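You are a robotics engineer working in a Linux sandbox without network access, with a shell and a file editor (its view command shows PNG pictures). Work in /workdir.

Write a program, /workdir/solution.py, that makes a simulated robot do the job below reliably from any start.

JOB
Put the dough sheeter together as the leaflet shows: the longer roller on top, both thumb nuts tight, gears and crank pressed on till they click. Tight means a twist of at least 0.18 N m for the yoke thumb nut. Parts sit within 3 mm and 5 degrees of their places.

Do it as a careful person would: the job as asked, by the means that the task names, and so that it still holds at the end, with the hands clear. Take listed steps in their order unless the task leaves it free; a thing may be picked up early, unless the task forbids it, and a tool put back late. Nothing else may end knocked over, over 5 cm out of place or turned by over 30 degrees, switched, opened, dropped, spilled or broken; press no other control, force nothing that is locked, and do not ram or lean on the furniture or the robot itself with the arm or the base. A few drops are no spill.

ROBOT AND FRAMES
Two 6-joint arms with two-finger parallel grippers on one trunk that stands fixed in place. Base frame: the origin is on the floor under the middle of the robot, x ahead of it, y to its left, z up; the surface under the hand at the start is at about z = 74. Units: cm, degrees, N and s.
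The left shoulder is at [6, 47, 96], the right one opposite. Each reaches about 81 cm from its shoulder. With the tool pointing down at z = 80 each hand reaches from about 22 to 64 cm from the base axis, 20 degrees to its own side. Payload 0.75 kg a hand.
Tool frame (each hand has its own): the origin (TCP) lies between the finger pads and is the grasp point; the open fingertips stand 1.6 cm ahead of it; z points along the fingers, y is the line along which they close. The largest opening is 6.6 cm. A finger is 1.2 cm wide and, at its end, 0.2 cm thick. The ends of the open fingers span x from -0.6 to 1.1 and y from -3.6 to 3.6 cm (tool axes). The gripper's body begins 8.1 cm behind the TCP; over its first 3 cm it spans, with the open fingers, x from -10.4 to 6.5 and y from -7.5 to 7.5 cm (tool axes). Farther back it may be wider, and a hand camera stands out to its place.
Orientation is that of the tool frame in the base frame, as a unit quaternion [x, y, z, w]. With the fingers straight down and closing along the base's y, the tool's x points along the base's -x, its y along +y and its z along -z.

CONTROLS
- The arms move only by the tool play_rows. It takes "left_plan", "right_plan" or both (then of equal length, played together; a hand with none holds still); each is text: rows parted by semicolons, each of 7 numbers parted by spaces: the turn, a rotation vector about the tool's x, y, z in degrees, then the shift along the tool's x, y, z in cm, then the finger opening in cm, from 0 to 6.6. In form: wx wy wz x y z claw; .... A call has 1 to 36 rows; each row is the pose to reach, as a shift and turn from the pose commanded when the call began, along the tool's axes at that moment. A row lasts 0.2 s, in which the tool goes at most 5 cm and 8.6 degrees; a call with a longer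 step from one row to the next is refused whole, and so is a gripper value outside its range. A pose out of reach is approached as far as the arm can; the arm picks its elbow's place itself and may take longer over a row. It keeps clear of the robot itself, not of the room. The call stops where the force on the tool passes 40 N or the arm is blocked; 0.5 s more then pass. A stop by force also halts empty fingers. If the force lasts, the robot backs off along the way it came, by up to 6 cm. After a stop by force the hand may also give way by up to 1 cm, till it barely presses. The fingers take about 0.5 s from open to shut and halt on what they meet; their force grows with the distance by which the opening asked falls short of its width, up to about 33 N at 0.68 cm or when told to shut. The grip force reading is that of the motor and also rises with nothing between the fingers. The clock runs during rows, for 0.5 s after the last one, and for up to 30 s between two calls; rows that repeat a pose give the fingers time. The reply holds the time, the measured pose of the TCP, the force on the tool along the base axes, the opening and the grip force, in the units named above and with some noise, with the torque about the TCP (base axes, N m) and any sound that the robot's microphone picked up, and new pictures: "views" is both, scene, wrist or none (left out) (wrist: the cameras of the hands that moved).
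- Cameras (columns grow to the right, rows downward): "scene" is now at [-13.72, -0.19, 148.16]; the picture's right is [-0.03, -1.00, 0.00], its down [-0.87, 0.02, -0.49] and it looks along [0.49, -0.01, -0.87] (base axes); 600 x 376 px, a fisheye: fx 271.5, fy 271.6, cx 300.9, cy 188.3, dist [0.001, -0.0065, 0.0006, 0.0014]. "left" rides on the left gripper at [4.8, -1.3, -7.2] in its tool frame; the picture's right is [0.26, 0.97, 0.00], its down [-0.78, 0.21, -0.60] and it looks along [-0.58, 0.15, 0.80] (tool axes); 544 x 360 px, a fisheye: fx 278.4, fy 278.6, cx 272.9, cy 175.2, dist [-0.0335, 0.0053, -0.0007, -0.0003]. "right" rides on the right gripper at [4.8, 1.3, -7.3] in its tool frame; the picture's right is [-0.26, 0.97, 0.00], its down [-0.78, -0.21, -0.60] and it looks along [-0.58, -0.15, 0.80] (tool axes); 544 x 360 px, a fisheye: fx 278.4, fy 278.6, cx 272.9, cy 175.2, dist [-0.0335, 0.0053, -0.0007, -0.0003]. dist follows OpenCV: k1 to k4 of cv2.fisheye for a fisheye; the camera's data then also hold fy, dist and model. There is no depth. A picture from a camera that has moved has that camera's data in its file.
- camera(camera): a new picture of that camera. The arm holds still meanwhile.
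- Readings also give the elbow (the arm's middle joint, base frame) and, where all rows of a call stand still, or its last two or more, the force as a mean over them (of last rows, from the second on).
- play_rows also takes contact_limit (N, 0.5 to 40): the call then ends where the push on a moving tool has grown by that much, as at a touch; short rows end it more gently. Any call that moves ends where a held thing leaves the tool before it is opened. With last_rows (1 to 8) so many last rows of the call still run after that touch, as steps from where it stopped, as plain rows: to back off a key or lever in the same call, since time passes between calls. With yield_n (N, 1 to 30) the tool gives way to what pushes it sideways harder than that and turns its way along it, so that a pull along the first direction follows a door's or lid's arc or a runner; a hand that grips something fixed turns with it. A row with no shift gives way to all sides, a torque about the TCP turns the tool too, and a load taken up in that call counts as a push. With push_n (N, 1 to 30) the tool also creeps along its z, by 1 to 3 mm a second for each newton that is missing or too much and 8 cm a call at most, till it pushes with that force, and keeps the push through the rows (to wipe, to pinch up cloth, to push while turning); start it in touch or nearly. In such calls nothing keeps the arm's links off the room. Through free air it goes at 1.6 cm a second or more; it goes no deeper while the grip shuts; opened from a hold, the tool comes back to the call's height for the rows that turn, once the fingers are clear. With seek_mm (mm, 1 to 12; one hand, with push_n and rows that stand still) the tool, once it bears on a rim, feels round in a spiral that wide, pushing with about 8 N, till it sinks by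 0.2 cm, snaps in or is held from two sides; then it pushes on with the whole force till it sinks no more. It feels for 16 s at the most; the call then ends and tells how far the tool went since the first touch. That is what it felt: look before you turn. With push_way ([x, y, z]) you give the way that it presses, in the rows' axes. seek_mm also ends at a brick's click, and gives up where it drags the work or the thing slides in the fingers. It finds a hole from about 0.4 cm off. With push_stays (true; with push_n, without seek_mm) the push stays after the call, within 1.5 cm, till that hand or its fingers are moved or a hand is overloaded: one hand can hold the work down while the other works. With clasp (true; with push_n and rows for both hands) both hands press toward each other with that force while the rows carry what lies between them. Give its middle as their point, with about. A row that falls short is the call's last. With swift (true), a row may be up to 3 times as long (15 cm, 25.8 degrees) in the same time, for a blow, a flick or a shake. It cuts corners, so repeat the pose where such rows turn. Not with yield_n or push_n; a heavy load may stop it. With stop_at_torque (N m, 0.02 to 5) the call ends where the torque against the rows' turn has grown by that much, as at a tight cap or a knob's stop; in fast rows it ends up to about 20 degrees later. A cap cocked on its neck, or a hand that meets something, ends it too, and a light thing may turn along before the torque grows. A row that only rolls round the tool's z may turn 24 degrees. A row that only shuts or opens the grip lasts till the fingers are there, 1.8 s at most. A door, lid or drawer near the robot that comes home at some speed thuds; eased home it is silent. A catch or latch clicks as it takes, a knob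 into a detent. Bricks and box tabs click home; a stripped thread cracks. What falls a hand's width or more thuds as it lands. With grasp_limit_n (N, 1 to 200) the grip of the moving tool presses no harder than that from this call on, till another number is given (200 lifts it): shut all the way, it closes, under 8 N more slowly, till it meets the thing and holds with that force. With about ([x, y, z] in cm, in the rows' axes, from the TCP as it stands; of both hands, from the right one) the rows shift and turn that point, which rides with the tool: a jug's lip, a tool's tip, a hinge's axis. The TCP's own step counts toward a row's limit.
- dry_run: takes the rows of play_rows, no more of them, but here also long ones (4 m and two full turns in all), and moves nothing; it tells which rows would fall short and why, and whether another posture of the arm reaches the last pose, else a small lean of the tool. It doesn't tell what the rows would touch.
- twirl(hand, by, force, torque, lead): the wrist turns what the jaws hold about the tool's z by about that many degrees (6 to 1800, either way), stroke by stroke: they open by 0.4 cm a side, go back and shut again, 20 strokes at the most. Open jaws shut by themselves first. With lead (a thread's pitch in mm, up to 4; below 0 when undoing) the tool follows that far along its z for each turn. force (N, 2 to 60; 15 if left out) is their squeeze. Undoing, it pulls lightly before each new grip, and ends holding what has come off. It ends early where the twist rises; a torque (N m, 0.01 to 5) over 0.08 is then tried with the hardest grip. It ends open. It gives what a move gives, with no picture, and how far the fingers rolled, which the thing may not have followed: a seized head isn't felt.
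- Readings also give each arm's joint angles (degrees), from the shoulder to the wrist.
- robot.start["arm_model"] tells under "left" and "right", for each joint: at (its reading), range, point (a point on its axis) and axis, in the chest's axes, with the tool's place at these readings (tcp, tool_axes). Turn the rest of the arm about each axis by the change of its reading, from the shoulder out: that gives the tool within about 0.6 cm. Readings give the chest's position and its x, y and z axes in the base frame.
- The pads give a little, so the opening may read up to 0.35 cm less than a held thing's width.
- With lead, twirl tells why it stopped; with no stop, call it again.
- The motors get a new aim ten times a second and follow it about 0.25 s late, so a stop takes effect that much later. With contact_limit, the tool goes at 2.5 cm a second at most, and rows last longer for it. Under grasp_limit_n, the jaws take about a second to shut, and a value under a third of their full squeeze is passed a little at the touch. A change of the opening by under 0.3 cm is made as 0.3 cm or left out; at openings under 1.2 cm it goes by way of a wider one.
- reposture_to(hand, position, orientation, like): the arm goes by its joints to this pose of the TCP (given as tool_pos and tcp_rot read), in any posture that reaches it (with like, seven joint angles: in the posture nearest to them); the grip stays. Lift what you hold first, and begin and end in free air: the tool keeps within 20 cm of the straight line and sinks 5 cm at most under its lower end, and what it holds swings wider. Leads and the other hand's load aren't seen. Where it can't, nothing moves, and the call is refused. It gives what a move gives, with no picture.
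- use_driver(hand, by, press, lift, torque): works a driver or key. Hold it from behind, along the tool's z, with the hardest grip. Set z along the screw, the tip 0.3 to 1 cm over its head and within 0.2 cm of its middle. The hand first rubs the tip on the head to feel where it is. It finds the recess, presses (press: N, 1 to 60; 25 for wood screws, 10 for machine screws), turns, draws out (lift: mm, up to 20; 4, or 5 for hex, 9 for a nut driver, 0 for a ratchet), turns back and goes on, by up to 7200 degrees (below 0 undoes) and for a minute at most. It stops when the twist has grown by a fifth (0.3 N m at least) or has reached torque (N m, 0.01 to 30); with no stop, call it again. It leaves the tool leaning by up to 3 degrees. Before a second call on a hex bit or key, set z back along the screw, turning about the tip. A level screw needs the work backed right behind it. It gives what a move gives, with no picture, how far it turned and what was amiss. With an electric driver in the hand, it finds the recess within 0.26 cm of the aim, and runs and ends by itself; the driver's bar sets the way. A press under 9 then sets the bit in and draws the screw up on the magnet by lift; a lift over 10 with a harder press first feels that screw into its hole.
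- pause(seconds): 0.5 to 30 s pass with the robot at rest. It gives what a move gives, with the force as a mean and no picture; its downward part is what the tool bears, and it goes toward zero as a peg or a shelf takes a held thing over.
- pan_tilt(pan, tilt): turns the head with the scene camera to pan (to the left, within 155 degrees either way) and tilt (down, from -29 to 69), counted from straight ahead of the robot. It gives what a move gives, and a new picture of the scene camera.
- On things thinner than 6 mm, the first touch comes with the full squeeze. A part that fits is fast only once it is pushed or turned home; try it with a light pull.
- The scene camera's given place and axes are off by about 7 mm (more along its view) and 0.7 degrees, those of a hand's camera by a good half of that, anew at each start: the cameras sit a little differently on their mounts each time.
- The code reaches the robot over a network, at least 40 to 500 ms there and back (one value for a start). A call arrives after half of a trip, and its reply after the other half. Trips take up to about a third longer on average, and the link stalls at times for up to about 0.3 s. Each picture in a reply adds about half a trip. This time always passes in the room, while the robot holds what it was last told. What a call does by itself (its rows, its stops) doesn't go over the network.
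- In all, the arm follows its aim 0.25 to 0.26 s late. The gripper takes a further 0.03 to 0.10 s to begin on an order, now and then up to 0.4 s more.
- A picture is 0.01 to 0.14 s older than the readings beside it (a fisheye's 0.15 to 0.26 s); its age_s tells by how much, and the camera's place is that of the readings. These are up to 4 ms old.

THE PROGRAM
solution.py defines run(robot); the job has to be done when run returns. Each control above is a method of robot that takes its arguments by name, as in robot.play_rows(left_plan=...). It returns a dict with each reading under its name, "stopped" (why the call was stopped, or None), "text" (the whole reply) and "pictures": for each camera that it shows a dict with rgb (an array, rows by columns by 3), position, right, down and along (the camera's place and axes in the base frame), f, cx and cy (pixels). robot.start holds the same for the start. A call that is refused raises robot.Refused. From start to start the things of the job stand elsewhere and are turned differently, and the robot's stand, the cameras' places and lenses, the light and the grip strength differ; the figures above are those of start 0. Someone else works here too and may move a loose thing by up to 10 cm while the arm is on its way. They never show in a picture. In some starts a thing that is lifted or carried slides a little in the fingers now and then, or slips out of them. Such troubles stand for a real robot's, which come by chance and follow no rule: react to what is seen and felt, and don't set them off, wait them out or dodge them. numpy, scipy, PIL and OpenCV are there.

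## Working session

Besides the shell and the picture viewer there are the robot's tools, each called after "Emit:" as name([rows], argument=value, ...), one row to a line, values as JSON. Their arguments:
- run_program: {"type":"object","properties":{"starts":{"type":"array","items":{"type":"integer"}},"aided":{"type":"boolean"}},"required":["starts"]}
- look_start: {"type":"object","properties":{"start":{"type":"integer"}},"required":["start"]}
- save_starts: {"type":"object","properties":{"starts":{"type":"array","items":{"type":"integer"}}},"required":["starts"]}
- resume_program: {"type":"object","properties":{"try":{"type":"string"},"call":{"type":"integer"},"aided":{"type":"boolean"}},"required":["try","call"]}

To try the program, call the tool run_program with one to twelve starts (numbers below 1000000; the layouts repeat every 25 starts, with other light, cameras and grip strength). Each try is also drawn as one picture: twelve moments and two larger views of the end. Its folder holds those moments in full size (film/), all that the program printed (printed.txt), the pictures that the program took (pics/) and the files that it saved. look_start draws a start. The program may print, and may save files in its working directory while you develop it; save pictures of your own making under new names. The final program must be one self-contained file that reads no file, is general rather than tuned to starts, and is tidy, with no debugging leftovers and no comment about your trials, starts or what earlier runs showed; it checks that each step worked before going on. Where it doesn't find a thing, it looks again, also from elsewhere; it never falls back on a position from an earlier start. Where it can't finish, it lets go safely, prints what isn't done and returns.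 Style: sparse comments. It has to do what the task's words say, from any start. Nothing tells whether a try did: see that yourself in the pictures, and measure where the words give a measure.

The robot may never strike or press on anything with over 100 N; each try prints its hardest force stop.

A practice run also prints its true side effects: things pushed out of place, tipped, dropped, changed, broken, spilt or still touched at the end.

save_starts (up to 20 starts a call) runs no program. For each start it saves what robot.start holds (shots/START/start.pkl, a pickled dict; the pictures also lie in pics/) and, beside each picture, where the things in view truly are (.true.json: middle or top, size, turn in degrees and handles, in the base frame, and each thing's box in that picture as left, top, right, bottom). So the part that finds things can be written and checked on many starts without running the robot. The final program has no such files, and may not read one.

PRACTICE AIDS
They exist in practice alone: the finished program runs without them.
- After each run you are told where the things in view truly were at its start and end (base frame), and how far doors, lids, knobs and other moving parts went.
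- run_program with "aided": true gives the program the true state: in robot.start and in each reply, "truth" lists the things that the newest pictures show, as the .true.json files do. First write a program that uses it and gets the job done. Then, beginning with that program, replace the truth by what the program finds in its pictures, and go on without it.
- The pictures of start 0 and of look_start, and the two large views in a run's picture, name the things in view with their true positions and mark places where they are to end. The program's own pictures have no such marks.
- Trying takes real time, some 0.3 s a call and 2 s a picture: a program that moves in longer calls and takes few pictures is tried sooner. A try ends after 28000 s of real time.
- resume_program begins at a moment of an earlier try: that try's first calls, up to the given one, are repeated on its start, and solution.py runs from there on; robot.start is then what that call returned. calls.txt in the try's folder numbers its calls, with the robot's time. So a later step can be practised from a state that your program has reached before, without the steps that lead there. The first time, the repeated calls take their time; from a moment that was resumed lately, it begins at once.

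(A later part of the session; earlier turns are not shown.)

```bash
cd /workdir; cat src/85_job.py src/83_check.py; cat dev/build.py; cat dev/exp.py; cat dev/full.py
```

```text
# ---------------------------------------------------------------- the job

class Assembly(Checking):
    def pick_up(self, seat):
        """Ends with a part for the seat in a hand."""
        for attempt in range(8):
            self.look_for(self.kinds.values(), min(self.patience, 6))
            self.patience = 6 * self.complete()
            if not any(part.certain for part in self.loose(seat.kind)):
                self.look_for([seat.kind], 15)
            plans = [(Planner(self, part).fetch(seat), part) for part in self.loose(seat.kind) if part.certain]
            if not plans:
                raise Setback(f'no {seat.kind.name} was found')
            (cost, first, second), part = min(plans, key=lambda plan: plan[0][0])
            if cost > AWKWARD and part.kind.colour != 'steel' and attempt % 4 < 3 and self.drag(part):
                continue
            if first is None:
                raise Setback(f'the {seat.kind.name} cannot be reached')
            say(seat.name, 'cost', cost, first.arm.hand, 'direct' if second.site.seat else 'relay', part.centre, 't', self.robot.t, 'call', self.robot.n)  # dbg
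            ready = self.hover(part, first)
            if ready:
                return self.take(*ready)
            if not any(norm(other.centre - part.centre) > 0.8 for other in self.loose(seat.kind)):
                self.mishaps.append(first.tool)
        raise Setback(f'no {seat.kind.name} could be taken up')

    def bring(self, seat):
        """Ends with a part for the seat in a hand, just before the seat."""
        for _ in range(8):
            if not self.held:
                self.pick_up(seat)
            (arm, part), = self.held.items()
            stance = Planner(self, part).onward(arm, seat)
            if stance.pose is None:
                raise Setback(f'there is no place to take the {part.kind.name} to')
            if not stance.site.seat:
                self.lay(stance)
                continue
            self.move(arm, arm.chain.joints(stance.clear), rest=2)
            view = arm.look()
            if not self.check_hold(arm, view):
                return Approach(arm, part, stance, self.frame_near(view, seat), self.frame)
        raise Setback(f'the {seat.name} could not be brought to the frame')

    def put_in(self, approach):
        arm, part, seat = approach.arm, approach.part, approach.seat
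        say('  short', approach.short, 'z', arm.tool[:3, 2], arm.hand)  # dbg
        threaded = seat.kind.name == 'thumb nut'
        arm.way_out = approach.tool(seat.depth + 2)
        self.mishaps.append(approach.tool(approach.short))
        approach.line_up(seat.catches[0])
        for catch in seat.catches:
            approach.feel_past(catch, 0.75 if threaded else 0.65)
        if seat.snaps:
            approach.press_home()
        elif not threaded:
            approach.lower()
        say('  down', approach.left, approach.offset, arm.reading('wrist_force'))  # dbg
        self.mishaps.pop()
        self.let_go(arm, arm.width + 0.6)
        part.pose, part.seat = shift(threaded * THREAD * Z) @ self.frame @ approach.home, seat
        if abs(arm.tool[:3, 1] @ self.frame[:3, :3] @ seat.way) > 0.15:
            arm.slide(arm.tool @ shift(-2.5 * Z))
            arm.way_out = arm.way_out @ shift(-2.5 * Z)
        arm.back_out()
        self.confirm(part, arm, np.inf if seat.snaps else 0.4 + threaded * THREAD)

    def tighten(self, nut):
        home = self.frame @ nut.seat.pose
        turning = Turning(*best_stroke(self, nut, home))
        arm, above = turning.arm, shift(3 * Z) @ turning.tools[0]
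        say('tighten', arm.hand, above[:3, 2], turning.angles[-1])  # dbg
        self.go(arm, arm.chain.joints(above), NUT_OPENING)
        pose = self.read_seat(arm.look(), arm, nut)
        height, tight = self.shortfall(nut.seat, nut.pose if pose is None else pose), False
        arm.way_out = above
        for _ in range(int(4 + 8 * 360 / turning.angles[-1])):
            turned, resisted = turning.run_down(height)
            height -= PITCH * turned / 360
            nut.pose = shift(max(height, 0) * Z) @ home
            tight = resisted and height < 0.3 and turning.twist_home()
            if tight:
                break
        arm.back_out()
        if not tight:
            raise Setback(f'the {nut.seat.name} is not tight')
        nut.pose = home
        self.confirm(nut, arm, 0.35)

    def occupant(self, seat):
        return next((part for part in self.parts if part.seat is seat), None)

    def fit(self, seat):
        if seat.name == 'red gear':
            mate = self.occupant(self.seats[self.seats.index(seat) - 1])
            phase = untwist(inverse(self.frame @ mate.seat.pose) @ mate.pose)[5]
            seat.turns = spin(Z, 18 - phase) @ turns_about(Z, 36)
        part = self.occupant(seat)
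        if part and part.stuck and self.shortfall(seat, part.pose) > (THREAD + 0.2) * (seat.kind.name == 'thumb nut'):
            self.take_back(part)
        if not self.occupant(seat):
            self.put_in(self.bring(seat))
        if seat.kind.name == 'thumb nut':
            self.tighten(self.occupant(seat))

    def persist(self, step, *arguments, tries=7):
        """Repeats a step until it has worked."""
        for left in reversed(range(tries)):
            try:
                self.recover()
                return step(*arguments)
            except (Setback, self.robot.Refused) as setback:
                note('SETBACK', *[a.name for a in arguments], str(setback).split(';')[0][-70:], 'call', self.robot.n)  # dbg
                if not left:
                    raise Setback(str(setback)) from None

    def assemble(self):
        if self.calibration is None:
            self.persist(self.set_up, tries=3)
        for seat in self.seats:
            if seat not in self.done:
                keep(self, f's{self.seats.index(seat)}')  # dbg
                self.persist(self.fit, seat)
                self.done.append(seat)

    def clear_hands(self):
        """Lays down what a hand still holds, and draws both arms back."""
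        for arm, part in list(self.held.items()):
            stance = Planner(self, part).aside(arm)
            if stance.pose is None:
                raise Setback(f'there is no place to lay the {part.kind.name} down')
            self.lay(stance)
        for arm in self.arms:
            self.park(arm)


def run(robot):
    job = Assembly(robot)
    try:
        job.assemble()
        print('The dough sheeter is put together.')
    except Setback as setback:
        print(f'Stopped, since {setback}. Not done:', ', '.join(seat.name for seat in job.seats if seat not in job.done))
    try:
        job.persist(job.clear_hands, tries=4)
    except Setback as setback:
        print(f'The hands are not clear: {setback}.')


# ---------------------------------------------------------------- checking a seat

class Checking(Handling):
    def colour_of(self, view, arm, part, others):
        """How much of what the picture should show of a part has its colour."""
        glance = self.glance(view, arm)
        if glance is None:
            return 0
        pixels = np.argwhere(glance.silhouette(part.kind.painted, part.pose))[:, ::-1]
        pixels = pixels[view.inside(pixels)][::len(pixels) // 300 + 1]
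        if not len(pixels):
            return 0
        reach = norm(part.centre - view.eye) + np.linspace(-1, 1, 100) * part.kind.shape.radius
        points = view.eye + view.rays(pixels)[:, None] * reach[:, None]
        inside = part.kind.solid.nearest(carry(inverse(part.pose), points)) < 0
        shown = inside.any(1) & ~view.hidden(points[np.arange(len(points)), inside.argmax(1)], others)
        return view.lookup(glance.shares[part.kind.colour], pixels[shown]).sum() / (shown.sum() + 5)

    def read_seat(self, view, arm, part):
        """The pose of a part in its seat, or on the way into it, if the picture plainly shows it there."""
        seat, shape = part.seat, part.kind.shape
        log_view(self, view, arm, part, 'seated')  # dbg
        tweak = self.frame_near(view, seat) @ inverse(self.frame)
        others = [(other, tweak @ T) for other, T in self.scenery([part])]
        home, axes = tweak @ part.pose, tweak @ self.frame @ shift(seat.pose[:3, 3])
        along = np.abs(seat.way)
        turns = np.arange(-180, 180, 4) if seat.kind.name == 'crank' else np.arange(-16, 17, 4) if seat.snaps else [0]
        steps = lattice(np.arange(-0.6, seat.depth + 0.3, 0.15), turns)
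        moves = axes @ twist(np.c_[-steps[:, :1] * seat.way, steps[:, 1:] * along]) @ inverse(axes)
        spread = np.r_[0.04 + 0.16 * along, 0.7 + 4 * seat.snaps * along]
        fits = [fit_edges([view], shape, T, spread, axes, others, (4, 3, 2)) for T in [home] + rank_moves(view, shape, home, moves, others)]
        fit = max(fits, key=lambda fit: fit.quality + 0.08 * (fit is fits[0]))
        colour = self.colour_of(view, arm, Part(part.kind, fit.pose), others)
        say('  seated', fit.quality, fit.support, colour, 'short', self.shortfall(seat, inverse(tweak) @ fit.pose))  # dbg
        if fit.support > 25 and (fit.quality > 0.66 or fit.quality + colour ** 2 / 2 > 0.8):
            return inverse(tweak) @ fit.pose
        return None

    def shortfall(self, seat, pose):
        middle = seat.kind.shape.centre * (Z if seat.snaps else 1)
        return (carry(seat.pose, middle) - carry(inverse(self.frame) @ pose, middle)) @ seat.way

    def view_seat(self, part):
        """Brings a camera to where it sees much of a seated part, from the side. Returns the arm."""
        shape, others, fingers, choices = part.kind.shape, self.scenery([part]), fingers_shape(OPEN), []
        for arm in self.arms:
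            for q in self.viewpoints(arm, np.tile(part.centre, (1500, 1)), (16, 26), lowest=15)[:25]:
                tool = arm.chain.tool(q)
                view = arm.lens.copy(tool @ arm.mount, None)
                view.screens = [(fingers, tool)]
                *_, rate, weights = view.edges(shape, part.pose, others)
                choices.append((np.abs(rate @ self.frame[:3, :3] @ part.seat.way) @ weights / (15 + travel(arm.q, q)), arm, q))
        if not choices:
            raise Setback(f'the {part.seat.name} cannot be looked at')
        _, arm, q = max(choices, key=lambda choice: choice[0])
        self.go(arm, q, OPEN)
        return arm

    def confirm(self, part, arm, allowed=0.4):
        """Looks whether a part is in its seat. One that is not counts as stuck on the way in, or as lost."""
        seat, stuck = part.seat, []
        for look in range(5):
            arm = self.view_seat(part) if look else arm
            pose = self.read_seat(arm.look(), arm, part)
            if pose is None:
                continue
            if self.shortfall(seat, pose) < allowed:
                part.pose = part.pose @ spin(Z, seat.snaps * untwist(inverse(part.pose) @ pose)[5])
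                return
            stuck.append(pose)
            if len(stuck) == 2:
                part.pose, part.stuck = pose, True
                raise Setback(f'the {seat.name} is not down in its seat')
        self.forget(part)
        raise Setback(f'the {seat.name} is not in its seat')

    def take_back(self, part):
        """Draws a stuck part out again."""
        seat, planner, turns = part.seat, Planner(self, part), part.kind.turns
        out = -(seat.depth + 3 - self.shortfall(seat, part.pose)) * self.frame[:3, :3] @ seat.way
        site = Site(part.pose @ turns, np.zeros(len(turns)), seat, np.tile(out, (len(turns), 1)))
        stance = min((planner.stance(arm, site, grip) for arm in self.arms for grip in part.kind.grips),
                     key=lambda stance: stance.cost + (stance.grip.costs if stance.arm else 0))
        if stance.arm is None:
            raise Setback(f'the {seat.name} is stuck out of reach')
        self.go(stance.arm, stance.arm.chain.joints(stance.clear), self.widest(part, stance))
        self.take(part, stance)
import glob,sys
src=''.join(open(f).read() for f in sorted(glob.glob('/workdir/src/*.py')))
open('/workdir/dev/lib.py','w').write(src+'''
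def say(*a): print(*[np.round(x,2) if isinstance(x,(float,np.floating)) else x for x in a],flush=True)
def dbg(*a,**k): pass
def spy(*a,**k): pass
log_view=keep=spy
note=say
''')
if 'final' in sys.argv:
    src=''.join(l for l in src.splitlines(True) if not l.rstrip().endswith('# dbg'))
    open('/workdir/solution.py','w').write(src)
print(len(src.splitlines()),'lines')
from devtools import *
n_dbg=[0];n_view=[0]
def dbg(name,view,items,at,half=80):
    n_dbg[0]+=1;cv2.imwrite(f'dbg_{n_dbg[0]:03d}_{name}.png',draw(view,items,at=at,half=half,size=380))
def pack(parts): return [(p.kind.name,p.pose,p.clarity,p.seat and p.seat.name) for p in parts]
def log_view(w,view,arm,target,tag):
    n_view[0]+=1;v=copy.copy(view);v.cache={};v.screens=[];held=w.held.get(arm)
    if tag!='table' or target: lib.say(f'  [view {n_view[0]} {tag}]')
    pickle.dump(dict(view=v,tag=tag,arm=arm.hand,width=arm.width,screen=view.screens[0][1],q=[a.read for a in w.arms],parts=pack(w.parts),target=target and w.parts.index(target),held=held and (w.parts.index(held),held.grasp),n=w.robot.n),open(f'view_{n_view[0]:03d}.pkl','wb'))
def keep(w,name): save(w,name)
def fmt(a): return [np.round(x,2) if isinstance(x,(float,np.floating)) else x for x in a]
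def say(*a):
    with open('log.txt','a') as f: print(*fmt(a),file=f)
def note(*a): say(*a);print(*fmt(a),flush=True)
def hook(): lib.dbg=dbg;lib.log_view=log_view;lib.keep=keep;lib.say=say;lib.note=note
def start(robot):
    hook();return Assembly(Proxy(robot))
def job(w):
    import traceback,resource
    try: w.assemble();note('DONE')
    except Exception as e: note('FAILED',repr(e),'call',w.robot.n);say(traceback.format_exc());print(traceback.format_exc().splitlines()[-3][-90:]) if not isinstance(e,Setback) else 0
    try: w.persist(w.clear_hands,tries=4)
    except Exception as e: note('NOT CLEAR',repr(e));say(traceback.format_exc())
    note('t',w.robot.t,'cpu',round(time.process_time()),'views',n_view[0],'MB',resource.getrusage(0).ru_maxrss//1000)
def resume(path,robot):
    if robot is not None: hook()
    w=restore('/workdir/runs/'+path,robot);K=make_kinds();S=make_seats(K)
    for p in w.parts:
        p.kind=K[p.kind.name];p.seat=p.seat and [s for s in S if s.name==p.seat.name][0]
    w.done=[s for s in S if s.name in [x.name for x in getattr(w,'done',[])]]
    w.kinds,w.seats=K,S
    return w
def extra(arm): return arm.reply['text'].split('head pan')[1].split('\n')[1:]
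def compare(w,P,verbose=False):
    out=[];bad=0
    off=np.median([min((p.centre-t.centre for p in w.parts if p.kind.name==t.kind.name),key=norm,default=np.zeros(3)) for t in P],0)
    for t in P:
        c=[p for p in w.parts if p.kind.name==t.kind.name and norm(p.centre-t.centre)<2.5]
        if not c: out.append(f'{t.kind.name}:MISSING');bad+=1;continue
        p=c[0];d=untwist(inverse(t.pose)@p.pose@p.kind.turns);a=norm(d[:,3:],axis=1).min();e=norm(p.centre-t.centre-off)
        if a>8 or e>.6: bad+=1
        if a>8 or e>.6 or verbose: out.append(f'{t.kind.name}:{e:.1f}/{a:.0f}/c{p.clarity:.0f}')
    out+=[f'EXTRA {p.kind.name} {p.centre[:2].round()}' for p in w.parts if not any(p.kind.name==t.kind.name and norm(p.centre-t.centre)<2.5 for t in P)]
    return f'bad {bad} off {off} '+' '.join(out)
import sys; sys.path.insert(0,'/workdir/dev')
from exp import *
def run(robot):
    job(start(robot))
```

```bash
cd /workdir; cat src/70_cell.py src/71_survey.py
```

```text
# ---------------------------------------------------------------- the workplace

class Workplace:
    """The two arms, and what is known of the table they work at."""

    def __init__(self, robot):
        self.robot = robot
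        self.arms = [Arm(robot, 'left', -1), Arm(robot, 'right', 1)]
        self.rng = np.random.default_rng(0)
        self.frame_shape = frame_shape()
        self.kinds = make_kinds()
        self.seats = make_seats(self.kinds)
        self.calibration = None
        self.leaflet = None
        self.parts = []
        self.held = {}
        self.mishaps = []

    @property
    def frame(self):
        return self.calibration.frame

    def other(self, arm):
        return self.arms[1 - self.arms.index(arm)]

    def furniture(self):
        """What never moves: the table, the robot's own plate and pedestals, the frame and the leaflet."""
        bulk = [crate((-50, 150), (-150, 150), (0, TABLE)), crate((-30, 17.5), (-65, 65), (77, 83.4))]
        bulk += [rod(9, carry(a.nominal.base, -13 * Z), carry(a.nominal.base, 4 * Z)) for a in self.arms]
        if self.calibration is None:
            return bulk + [crate((20, 150), (-150, 150), (0, TABLE + 18))]
        return bulk + [b.at(self.frame) for b in frame_bulk()] + [b.at(self.leaflet) for b in leaflet_bulk()]

    def standing(self, but=()):
        return [part for part in self.parts if part not in but and part not in self.held.values()]

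    def bulk(self, but=(), table=True):
        return self.furniture()[not table:] + [b.at(part.pose) for part in self.standing(but) for b in part.kind.bulk]

    def obstacles(self, but=(), table=True):
        return Obstacles(self.bulk(but, table))

    def traffic(self, arm, floor=TABLE + CLUTTER):
        """What a travelling arm keeps away from: also the other arm, and whatever may lie on the table."""
        return Obstacles(self.bulk() + [crate((18, 150), (-150, 150), (0, floor))] + arm_bulk(self.other(arm)))

    def scenery(self, but=()):
        return [(self.frame_shape, self.frame)] + [(part.kind.shape, part.pose) for part in self.standing(but)]

    def body(self, arm):
        part = self.held.get(arm)
        return Body(arm.width, carry(part.grasp, part.kind.outline)) if part else hand_body(round(arm.opening, 1))

    def move(self, arm, goal, margin=2.0, rest=0):
        """Takes the arm through free air to a posture."""
        if arm.lost:
            arm.resume()
        body = self.body(arm)
        lowest = carry(arm.chain.tool([arm.q, goal]), body.balls[..., :3].reshape(-1, 3))[..., 2].min()
        obstacles = self.traffic(arm, min(TABLE + CLUTTER, lowest - 1))
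        path, gaps = find_route(arm.chain, body, arm.load, obstacles, arm.q, goal, margin, self.rng)
        way = arm.follow(path, np.clip(1.2 * gaps, 1.2, 4.2), rest)
        arm.learn(goal, way)

    def park(self, arm):
        if np.abs(arm.q - PARKED)[:5].max() > 8:
            self.move(arm, np.r_[PARKED[:5], np.clip(arm.q[5], -100, 100)])

    def go(self, arm, goal, opening, margin=2.0):
        """Brings an empty hand to rest at a posture, with the other arm out of the way."""
        self.park(self.other(arm))
        arm.opening = opening
        self.move(arm, goal, margin, rest=2)

    def viewpoints(self, arm, targets, distances, lowest=40, margin=2.5):
        """Random free postures whose camera looks at the targets from at least that many degrees above."""
        n = len(targets)
        camera = (shift(targets) @ spin(Z, self.rng.uniform(0, 360, n)) @ spin(Y, 180 - self.rng.uniform(0, 90 - lowest, n))
                  @ spin(Z, self.rng.uniform(0, 360, n)) @ shift(-self.rng.uniform(*distances, (n, 1)) * Z))
        q = arm.chain.joints(camera @ spin(X, -8) @ inverse(arm.mount))
        q = q[(slack(q) > 8) & (np.abs(q[:, 3]) < 100)][:300]
        return q[self.traffic(arm).gap(arm.chain, hand_body(OPEN), q, margin) >= margin] if len(q) else q

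    def calibrate(self, arm):
        """Looks at the frame from many postures. Returns the pictures, with their readings."""
        taken = []
        for count in (7, 4, 4):
            targets = carry(self.frame, 8 * Z) + self.rng.normal(0, 1.5, (4000, 3))
            postures = self.viewpoints(arm, targets, (21, 30), lowest=25, margin=4.5)
            new = []
            for q in self.calibration.most_telling(arm, postures, count):
                self.move(arm, q, margin=4.5, rest=2)
                new.append((arm.read, arm.look()))
            taken += new
            self.calibration.see_fingers(arm, [view for _, view in taken])
            for read, view in new:
                self.calibration.see_frame(arm, read, arm.reposed(read, view), self.frame_shape, wide=True)
                view.cache.clear()
            self.calibration.solve()
            if arm in self.calibration.mounts and self.calibration.agreeing(arm) >= 6:
                return taken
        raise Setback(f'the {arm.hand} arm could not be calibrated')


# ---------------------------------------------------------------- looking over the table

CELL = 1.5
CELLS = lattice(np.arange(19.5, 105, CELL), np.arange(-90, 90.1, CELL), [TABLE]).reshape(-1, 121, 3)


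def best_place(view, image, places, on, off):
    """The one of many poses whose points on lie on high values of the image and whose points off on low ones."""
    scores = np.concatenate([view.lookup(image, view.pixels(carry(T, on))).mean(1)
                             - view.lookup(image, view.pixels(carry(T, off))).mean(1)
                             for T in np.array_split(places, len(places) // 2000 + 1)])
    return places[scores.argmax()] if scores.max() > 0.3 else None


def table_places(xs, ys):
    return products(shift(lattice(xs, ys, [TABLE])), spin(Z, np.arange(-30, 31, 4)))


def find_frame(view, shares, shape):
    on = np.vstack([lattice([-5.5, -4.7], np.linspace(-8, 8, 7), [1.2]), lattice([-5, -2, 1], [-9.3, 9.3], [1.2]),
                    lattice([-STUD, STUD], [-CHEEK, CHEEK], [3, 6, 9, 12, 14])])
    off = np.vstack([lattice([-7.5], np.linspace(-9, 9, 7), [0]), lattice([-5, -2, 1], [-11.5, 11.5], [0]),
                     lattice([5, 8], [-4, 0, 4], [9.7])])
    T = best_place(view, shares['green'], table_places(np.arange(26, 70), np.arange(-30, 31)), on, off)
    return None if T is None else fit_edges([view], shape, T, [1, 1, 0, 0, 0, 5], reaches=(3, 2)).pose


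def find_leaflet(view, shares):
    def border(grow):
        ys, zs = np.linspace(-21 - grow, 21 + grow, 12), np.linspace(-grow, 29.7 + grow, 9)
        return carry(BOARD, np.vstack([lattice([0], ys, zs[[0, -1]]), lattice([0], ys[[0, -1]], zs)]))

    T = best_place(view, cv2.GaussianBlur(shares['white'], (0, 0), 1.2), table_places(np.arange(45, 105), np.arange(-45, 46)),
                   np.vstack([border(-0.9), border(-3)]), border(1.8))
    return None if T is None else fit_edges([view], leaflet_shape(), T, [1, 1, 0, 0, 0, 5], T, reaches=(3, 2)).pose


class Survey(Workplace):
    """Keeps the list of parts true. For each cell of the table, doubt tells how much a look at it is worth."""

    def __init__(self, robot):
        super().__init__(robot)
        self.top = self.doubt = None
        self.patience, self.done = 6, []

    def head_view(self, pan=0, tilt=50):
        return View(self.robot.pan_tilt(pan=pan, tilt=tilt)['pictures']['scene'])

    def get_bearings(self, view):
        """Finds frame, leaflet and table top with the head's camera. Tells whether it has."""
        middle = (CELLS[..., 0] > 26) & (CELLS[..., 0] < 62) & (np.abs(CELLS[..., 1]) < 45)
        shares = colour_shares(view.rgb, paint(view.size, [view.pixels(CELLS[middle])]) > 0)
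        frame, self.leaflet = find_frame(view, shares, self.frame_shape), find_leaflet(view, shares)
        if frame is None or self.leaflet is None:
            return False
        self.calibration = Calibration(self.arms, frame)
        plain = cv2.erode((view.lookup(shares['table'], view.pixels(CELLS)) > 0.5).astype(np.uint8), np.ones((3, 3)))
        labels = cv2.connectedComponents(plain)[1]
        cells = np.argwhere((np.bincount(labels[middle], minlength=labels.max() + 1) > 25)[labels] & (labels > 0))[:, ::-1]
        under_plate = cells[cells[:, 1] < 5] * [1, 0]
        self.top = fatten(paint(plain.shape[::-1], [np.vstack([cells, under_plate])]), 1)
        self.doubt = self.top.astype(float)
        return True

    def set_up(self):
        """Finds the frame, calibrates both arms on it, and finds the parts."""
        for arm in self.arms:
            self.park(arm)
        if not any(self.get_bearings(self.head_view(*way)) for way in ((0, 50), (20, 45), (-20, 45), (0, 60))):
            raise Setback('the frame and the leaflet were not found')
        taken = []
        for arm in self.arms:
            taken += [(arm, *shot) for shot in self.calibrate(arm)]
            self.park(arm)
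        views = [arm.reposed(read, view) for arm, read, view in taken]
        self.leaflet = fit_edges(views, leaflet_shape(), self.leaflet, [1.5, 1.5, 0, 0, 0, 3], self.leaflet,
                                 self.scenery(), (12, 8, 5, 3)).pose
        keep(self, 'cal')  # dbg
        for (arm, *_), view in zip(taken, views):
            self.observe(view, arm)
        self.look_for(self.kinds.values(), 20)

    def cell_values(self, grid, points):
        i = np.round((points[:, :2] - CELLS[0, 0, :2]) / CELL).astype(int)
        within = np.clip(i, 0, np.array(grid.shape) - 1)
        return grid[tuple(within.T)] * (i == within).all(1)

    def seen_clear(self):
        return ~fatten(~self.top | (self.suspicion() > 0.1), 2)

    def loose(self, kind=None):
        return [part for part in self.standing() if not part.seat and kind in (None, part.kind)]

    def missing(self, kind):
        return max(1, sum(seat.kind is kind for seat in self.seats)) - sum(part.kind is kind and part.certain for part in self.parts)

    def complete(self):
        return not any(self.missing(kind) > 0 for kind in self.kinds.values())

    def suspicion(self):
        """The doubt, but for the cells that known things stand on."""
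        return self.doubt * (self.obstacles(table=False).nearest(CELLS + 0.3 * Z) > 0.6)

    def blinds(self, arm):
        """What hides the table from an arm's camera, or from the head's."""
        fixed = [b.at(part.pose) for part in self.parts if part.seat for b in part.kind.bulk]
        return Obstacles(self.furniture()[1:] + fixed + [b for other in self.arms if other is not arm for b in arm_bulk(other)])

    def glance(self, view, arm=None):
        """Reads a picture of the table, and clears the cells that it shows bare."""
        pixels = lattice(np.arange(1.5, view.size[0], 4), np.arange(1.5, view.size[1], 4))
        points = view.on_level(pixels, TABLE)
        free = view.inside(pixels) & self.cell_values(self.top, points)
        held = [(part.kind.shape, holder.tool @ part.grasp) for holder, part in self.held.items()]
        free[free] = ~self.blinds(arm).hides(view.eye, points[free], 0.2 if arm else 1.2) & ~view.hidden(points[free], held, 0.1)
        if free.sum() < 100:
            return None
        free = np.kron(free.reshape(-1, view.size[1] // 4).T, np.ones((4, 4), bool))
        glance = Glance(view, ~fatten(~free, 1), self.scenery(self.loose()))
        plain = cv2.blur(glance.shares['table'], (3, 3)) > 0.6
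        shown = glance.shown(CELLS) & (norm(CELLS - view.eye, axis=2) < (60 if arm else 200))
        odd = shown & view.lookup(fatten(~plain & glance.top, 3), view.pixels(CELLS))
        self.doubt[shown & ~odd] = 0
        self.doubt[odd & (norm(CELLS - view.eye, axis=2) < 35)] *= 0.5
        return glance

    def forget(self, part):
        """Strikes a part that is not where it was, and casts doubt on the table round there."""
        self.parts.remove(part)
        self.doubt = np.maximum(self.doubt, self.top * (0.15 + np.exp(-norm((CELLS - part.centre)[..., :2], axis=2) ** 2 / 250)))

    def enter(self, found):
        """Adds a part, in the place of a less clearly seen one that was taken for it or is one too many."""
        rivals = [part for part in self.loose() if part.kind.colour == found.kind.colour and norm(part.centre - found.centre) < 2.5]
        if not rivals and self.missing(found.kind) < 1:
            rivals = sorted(self.loose(found.kind), key=lambda part: part.clarity)[:1]
            if not rivals:
                return
        if all(rival.clarity < found.clarity for rival in rivals):
            self.parts = [part for part in self.parts if part not in rivals] + [found]

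    def lookalikes(self, kind):
        return [other for other in self.kinds.values() if other is kind or other.colour == kind.colour != 'wood']

    def review(self, glance, part, decisive):
        """Finds a known part anew. A decisive picture overrules what was known. Returns the part as now known."""
        found = glance.find(glance.view.pixels(carry(part.pose, np.vstack(part.kind.painted).mean(0))), self.lookalikes(part.kind), part)
        spy(glance, part.kind.colour, glance.view.pixels(part.centre), found)  # dbg
        if found and (decisive or found.clarity > part.clarity or not part.certain):
            self.parts.remove(part)
            self.enter(found)
            return found
        if decisive:
            return self.forget(part)
        return part

    def observe(self, view, arm, target=None):
        """Checks the loose parts against a hand's picture, and looks for parts in what they leave unexplained.

        Returns the target as the picture has it, if it is there.
        """
        log_view(self, view, arm, target, 'table')  # dbg
        glance = self.glance(view, arm)
        if glance is None:
            return None
        sure = []
        for part in sorted(self.loose(), key=lambda part: norm(part.centre - view.eye) + 9 * (part.kind.name == 'roller rest')):
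            clarity, agreement = glance.clarity(part), glance.agreement(part)[0]
            decisive = part is target or (clarity > 9 and agreement < 0.1)
            if part not in self.parts:
                continue
            if clarity > 4 and agreement < -0.15:
                part = self.forget(part)
            elif decisive or 0.5 * clarity > part.clarity or (clarity > 4 and not part.certain):
                part = self.review(glance, part, decisive)
            if part:
                glance.account_for(part)
                sure += [part] * bool(clarity > 2)
        for name in ('lower roller', 'roller rest', 'crank', 'bottom bearing', 'middle bearing', 'top bearing', 'yoke', 'red gear'):
            kinds = self.lookalikes(self.kinds[name])
            for pixel in itertools.islice(glance.blobs(kinds[0].colour), 5):
                if any(self.missing(kind) > 0 or set(self.loose(kind)) - set(sure) for kind in kinds):
                    found = glance.find(pixel, kinds)
                    spy(glance, kinds[0].colour, pixel, found)  # dbg
                    if found:
                        self.enter(found)
                        glance.account_for(found)
                        sure.append(found)
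        for roller in glance.undecided + [part for part in self.loose() if part.kind.colour == 'steel']:
            line = Obstacles([rod(CELL, -13 * Z, 13 * Z).at(roller.pose)])
            self.doubt[line.nearest(CELLS + 2.5 * Z) < 0] = 0 if roller.certain and roller in self.parts else 3
        view.cache.clear()
        return next((part for part in sure if target and part in self.parts and target.matches(part)), None)

    def best_viewpoint(self):
        """The arm and posture whose camera would see most of the doubtful cells."""
        weights = self.suspicion().ravel() + 1e-4 * self.top.ravel()
        cells = CELLS.reshape(-1, 3)[self.rng.choice(len(weights), 3000, p=weights / weights.sum())] + Z
        targets = cells + self.rng.normal(0, 1, (3000, 3)) * np.linspace(0, 15, 3000)[:, None] * (X + Y)
        blinds, fingers, choices = Obstacles(self.bulk(table=False)), fingers_shape(OPEN), []
        for arm in self.arms:
            for q in self.viewpoints(arm, targets, (17, 32), lowest=42)[:120]:
                tool = arm.chain.tool(q)
                view = arm.lens.copy(tool @ arm.mount, None)
                view.screens = [(fingers, tool)]
                away = norm(cells[:200] - view.eye, axis=1)
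                near = view.inside(view.pixels(cells[:200]), 25) & (away < 42)
                seen = ~(blinds.hides(view.eye, cells[:200][near], 0.5) | view.hidden(cells[:200][near], grow=0.3))
                steep = (view.eye[2] - TABLE) / away[near]
                choices.append(((seen * steep * np.minimum(1, 26 / away[near])).sum() / (12 + travel(arm.q, q)), arm, q))
        return max(choices, key=lambda choice: choice[0], default=(0, None, None))[1:]

    def look_for(self, kinds, looks):
        """Looks round until all parts of these kinds are found. Tells whether they are."""
        for k in range(looks):
            if not any(self.missing(kind) > 0 for kind in kinds):
                return True
            if k % 5 == 0:
                self.glance(self.head_view())
            arm, q = self.best_viewpoint()
            if arm:
                self.go(arm, q, OPEN, margin=2.5)
                self.observe(arm.look(), arm)
            self.doubt *= np.where(self.doubt > 0.5, 0.85 if arm else 0.1, 1)
        return not any(self.missing(kind) > 0 for kind in kinds)
```

```bash
cd /workdir; cat src/72_plan.py
```

```text
# ---------------------------------------------------------------- choosing arm and grip

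HOVER = 5.5
RELAY_COST, AWKWARD = 12, 33


def posture_cost(arm, q, load=0.0):
    room = slack(q - arm.offsets)
    strains = (10 - room) / 5, (60 - q[..., 2]) / 15, (shoulder_torque(q, load) - LIFT_LIMIT + 0.5) / 0.45
    return np.where(room > 1.2, (np.maximum(0, strains) ** 2).sum(0), np.inf)


@dataclass(eq=False)
class Site:
    """Poses of a part that serve alike, each with a cost; at a seat also with the shift that takes the part clear."""
    poses: np.ndarray
    costs: np.ndarray
    seat: Seat = None
    outs: np.ndarray = None

    def exits(self, tools, i):
        """Tool poses from which to come and to which to go, the best first."""
        if self.seat:
            return [shift(self.outs[i]) @ tools]
        back = -tools[..., :3, 2]
        return [shift(far * unit(back + up * Z)) @ tools for far, up in ((HOVER, 0.3), (HOVER, 0), (HOVER, 3), (2.5, 0))]


def table_site(kind, pose):
    return Site(pose @ kind.turns, np.zeros(len(kind.turns)))


def seat_site(seat, frame, turns=None):
    turns = next(t for t in (turns, seat.turns, seat.kind.turns) if t is not None)
    shorts = np.repeat(seat.shorts, len(turns))
    outs = -(seat.depth + 3 - shorts)[:, None] * (frame[:3, :3] @ seat.way)
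    return Site(frame @ products(seat.short_by(seat.shorts), turns), 1.5 * shorts, seat, outs)


@dataclass
class Stance:
    """How an arm stands at a site: the part's pose, the tool's, and the tool's when it is clear."""
    cost: float = np.inf
    arm: Arm = None
    site: Site = None
    grip: Grips = None
    pose: np.ndarray = None
    tool: np.ndarray = None
    clear: np.ndarray = None


class Planner:
    """Chooses how to take one part to its seat: straight, or by laying it down and gripping it anew."""

    def __init__(self, place, part):
        self.place, self.part, self.kind = place, part, part.kind
        self.obstacles, self.standing = place.obstacles(but=[part]), place.obstacles(but=[part], table=False)
        balls = hand_body(3.0).balls.reshape(-1, 4)
        self.hull = balls[ConvexHull(balls[:, :3]).vertices]

    def reach_costs(self, arm, site, grips):
        """For each pose of the site and each grip, by the joints and the table alone."""
        tools = site.poses[:, None] @ grips
        costs = np.full(tools.shape[:2], np.inf)
        above = (tools[..., 2, :3] @ self.hull[:, :3].T - self.hull[:, 3]).min(-1) + tools[..., 2, 3] > TABLE
        tools, i = tools[above], np.nonzero(above)[0]
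        q, there = arm.chain.joints(tools), arm.chain.joints(site.exits(tools, i)[-1])
        shunned = sum(7 * np.exp(-(norm(tools[:, :3, :3] - T[:3, :3], axis=(1, 2)) / 0.5) ** 2) * (norm((tools - T)[:, :3, 3], axis=1) < 4)
                      for T in self.place.mishaps)
        strain = posture_cost(arm, np.array([q, there]), self.kind.weight * (1.25 if site.seat else 1)).max(0)
        costs[above] = np.where(np.abs(there - q).max(-1) < 50, site.costs[i] + shunned + strain, np.inf)
        return costs

    def stance(self, arm, site, grip):
        """The best pose of the site that leaves room for the hand."""
        costs = self.reach_costs(arm, site, grip.tools[None])[:, 0]
        body = hand_body(round(grip.widths + (0.5 if site.seat else SPARE), 1))
        order = [i for i in np.argsort(costs) if np.isfinite(costs[i])]
        tools = site.poses @ grip.tools
        best = Stance()
        for i in itertools.compress(order, self.obstacles.hand_gap(body, tools[order], 0.2) > 0.1):
            for k, clear in enumerate(site.exits(tools[i], i)):
                if costs[i] + k >= best.cost:
                    break
                way = glide(tools[i], clear, 1.0)
                q = arm.chain.joints(way)
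                if slack(q - arm.offsets).min() < 1 or self.obstacles.gap(arm.chain, body, q, 0.2).min() < 0.1:
                    continue
                cost = costs[i] + k
                if not site.seat:
                    if self.kind.solid.hand_gap(body, inverse(site.poses[i]) @ glide(tools[i], clear, 0.3)[:12], 0.1).min() < 0.03:
                        continue
                    swept = self.standing.nearest(carry(way[1:] @ inverse(grip.tools), self.kind.outline[::5]))
                    cost += 6 * (1 - self.standing.hand_gap(body, way, 1.0).min()) ** 2 + 15 * (swept.min() < 0)
                if cost < best.cost:
                    best = Stance(cost, arm, site, grip, site.poses[i], tools[i], clear)
        return best

    def makeshift_grips(self, count):
        """Random grips, for a part that lies awkwardly."""
        rng, pose = self.place.rng, self.part.pose
        points = carry(pose, self.kind.outline[rng.integers(len(self.kind.outline), size=(count, 2))].mean(1))
        points[:, 2] = rng.uniform(TABLE + 0.2, np.maximum(points[:, 2], TABLE + 0.6))
        tools = (shift(points) @ spin(Z, rng.uniform(0, 360, count)) @ spin(X, 180 + rng.normal(0, 12, count))
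                 @ spin(Y, rng.uniform(-70, 60, count)) @ shift(-TIP))
        site, found = Site(pose[None], np.zeros(1)), NO_GRIPS
        for some in np.array_split(inverse(pose) @ tools, count // 4000):
            for arm in self.place.arms:
                grips = self.kind.makeshift_grips(some[np.isfinite(self.reach_costs(arm, site, some)[0])][:400])
                grips = grips[grips.gaps(self.obstacles, pose, SPARE, 0.2) > 0.1]
                found += grips[grips.gaps(self.kind.solid, EYE, SPARE, 0.1) > 0.05]
            if len(found) > 300:
                break
        return found[np.argsort(found.costs)[:120]]

    def relay_sites(self, count):
        """Free places on the table, mostly where both arms reach."""
        rng, kind, n = self.place.rng, self.kind, 60 * count
        spots = np.c_[rng.uniform([23, -45], [60, 45], (n, 2)), np.full(n, TABLE)]
        far = np.max([norm(spots - arm.chain.base[:3, 3], axis=1) for arm in self.place.arms], 0)
        clear = self.place.seen_clear()
        spots = spots[(rng.random(n) < np.where(far < 66, 1, 0.08)) & self.place.cell_values(clear, spots)]
        rests = np.array(kind.rests)[np.maximum(0, rng.integers(-2, len(kind.rests), len(spots)))]
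        poses = shift(spots) @ spin(Z, rng.uniform(0, 360, len(spots))) @ rests
        points = kind.outline[::len(kind.outline) // 30]
        free = (T for T in poses if self.standing.nearest(carry(T, points)).min() > 3 and self.place.cell_values(clear, carry(T, points)).all())
        return [table_site(kind, T) for T in itertools.islice(free, count)]

    def search(self, sites, grips, holder=None):
        """The cheapest chain of grips from the first site to the last: its cost and its first two stances.

        With a holder, the part is in that arm's hand, by the last of the grips.
        """
        arms = self.place.arms
        holds = list(itertools.product(arms, range(len(grips))))
        costs = np.array([np.concatenate([self.reach_costs(arm, site, grips.tools).min(0) for arm in arms]) for site in sites])
        fees = np.array([RELAY_COST + 0.03 * norm((site.poses[0] - sites[-1].poses[0])[:3, 3]) for site in sites[:-1]] + [0])
        costs[-1, np.tile(grips.costs, len(arms)) >= MAKESHIFT] = np.inf
        stances = {}
        if holder:
            hold = holds.index((holder, len(grips) - 1))
            costs[:, np.arange(len(holds)) % len(grips) == len(grips) - 1] += np.where(np.array(arms) == holder, 0, np.inf)
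            costs[0] = np.where(np.arange(len(holds)) == hold, 0, np.inf)
            stances[0, hold] = None
        for _ in range(1500):
            ahead = np.r_[np.full(len(sites) - 1, np.inf), 0]
            for _ in range(4):
                onward = (costs + (ahead + fees)[:, None])[1:]
                totals = costs + np.tile(grips.costs, len(arms)) + onward.min(0)
                ahead[:-1] = totals[:-1].min(1)
            if not np.isfinite(ahead[0]):
                break
            chain, at = [], 0
            while at != len(sites) - 1 and len(chain) < 8:
                hold = totals[at].argmin()
                chain += [(at, hold), (1 + onward[:, hold].argmin(), hold)]
                at = chain[-1][0]
            unchecked = [link for link in chain[:1] + chain[:0:-1] if link not in stances]
            if not unchecked:
                return ahead[0], stances[chain[0]], stances[chain[1]]
            for at, hold in unchecked:
                arm, k = holds[hold]
                stances[at, hold] = self.stance(arm, sites[at], grips[k])
                costs[at, hold] = stances[at, hold].cost
                if stances[at, hold].pose is None:
                    break
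        return np.inf, None, None

    def fetch(self, seat):
        """The cost of bringing the part from the table to the seat, and how to take it up."""
        start, goal, grips = table_site(self.kind, self.part.pose), seat_site(seat, self.place.frame), self.kind.grips
        best = self.search([start, goal], grips)
        for relays, samples, good in ((60, 12000, RELAY_COST), (120, 120000, 1e3)):
            if best[0] > good:
                found = self.search([start, *self.relay_sites(relays), goal], grips + self.makeshift_grips(samples))
                best = min(best, found, key=lambda plan: plan[0])
        return best

    def onward(self, arm, seat, firm=True):
        """Where to take the part that an arm holds: to its seat, or to a place on the table."""
        firm = firm and self.kind.holds_firmly(inverse(self.part.grasp))
        held = Grips(inverse(self.part.grasp)[None], arm.width, 0 if firm else MAKESHIFT)
        goal = seat_site(seat, self.place.frame)
        stance = self.stance(arm, goal, held[0]) if firm else Stance()
        for relays in (80, 240):
            if stance.cost > 2 * RELAY_COST:
                found = self.search([goal, *self.relay_sites(relays), goal], self.kind.grips + held, arm)
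                stance = found[2] or stance
                if found[2]:
                    break
        return stance

    def aside(self, arm):
        """Where to lay down the part that an arm holds, and be done with it."""
        held = Grips(inverse(self.part.grasp), arm.width, 0)
        return min([Stance()] + [self.stance(arm, site, held) for site in self.relay_sites(60)], key=lambda stance: stance.cost)

    def poking_poses(self, points):
        """Random tool poses whose shut fingers come down on the points."""
        n, rng = len(points), self.place.rng
        turns = (spin(Z, rng.uniform(0, 360, n)) @ spin(Y, 180 - np.degrees(np.arccos(rng.uniform(0.4, 1, n))))
                 @ spin(Z, rng.uniform(0, 360, n)))
        corner = TIP - 0.35 * np.sign(turns[:, 2, :1]) * X
        return shift(points) @ turns @ shift(-corner)

    def within_reach(self, arm, tools, most):
        """Up to so many of the tool poses that the arm can take with shut fingers, and their share of all."""
        q = arm.chain.joints(tools)
        able = np.flatnonzero(slack(q - arm.offsets) > 1.2)
        free = able[:most][self.obstacles.gap(arm.chain, hand_body(0.0), q[able[:most]], 0.2) > 0.1] if len(able) else able
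        return tools[free], len(free) * max(1, len(able) / most) / len(tools)

    def ease(self, spot):
        """In how many ways a hand gets to a spot of the table, from 0 to 2."""
        tools = self.poking_poses(np.tile(np.r_[spot[:2], TABLE + 0.6], (3000, 1)))
        return sum(self.within_reach(arm, tools, 120)[1] for arm in self.place.arms)

    def drag(self):
        """How a fingertip on its top can draw the part to where it is easier to grip: arm, and tool poses on the way."""
        place, points = self.place, carry(self.part.pose, self.kind.outline)
        top = points[points[:, 2] > points[:, 2].max() - 0.15]
        pairs = top[place.rng.integers(len(top), size=(60000, 2))]
        tools = self.poking_poses(0.8 * pairs[:, 0] + 0.2 * pairs[:, 1])
        touches = [(arm, T) for arm in place.arms for T in self.within_reach(arm, tools, 4000)[0]]
        touches.sort(key=lambda touch: norm(carry(touch[1], TIP) - top.mean(0)) - self.obstacles.hand_gap(hand_body(0.0), touch[1][None], 1)[0] * 3)
        moves = [move for move in (carry(turns_about(Z, 30), far * X) for far in (4, 9)) for move in move
                 if self.standing.nearest(points[::8] + np.linspace(0.3, 1, 6)[:, None, None] * move).min() > 0.5
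                 and place.cell_values(place.top, points + 2 * move).all()]
        gains = np.array([self.ease(self.part.centre + move) for move in moves]) - 1.3 * self.ease(self.part.centre)
        for i in np.argsort(-gains)[:(gains > 0).sum()]:
            for arm, T in touches[:60]:
                end = shift(moves[i]) @ T
                stops = [shift(3 * unit(0.5 * Z - T[:3, 2])) @ T, T, end, shift(2.5 * Z) @ end]
                q = arm.chain.joints(np.concatenate([glide(a, b, 1.0) for a, b in zip(stops, stops[1:])]))
                if slack(q - arm.offsets).min() > 1 and self.obstacles.gap(arm.chain, hand_body(0.0), q, 0.2).min() > 0.1:
                    say('  drag', arm.hand, moves[i], gains[i], len(touches), carry(T, TIP) - self.part.centre, T[:3, 2])  # dbg
                    return arm, stops
        return None, None
```

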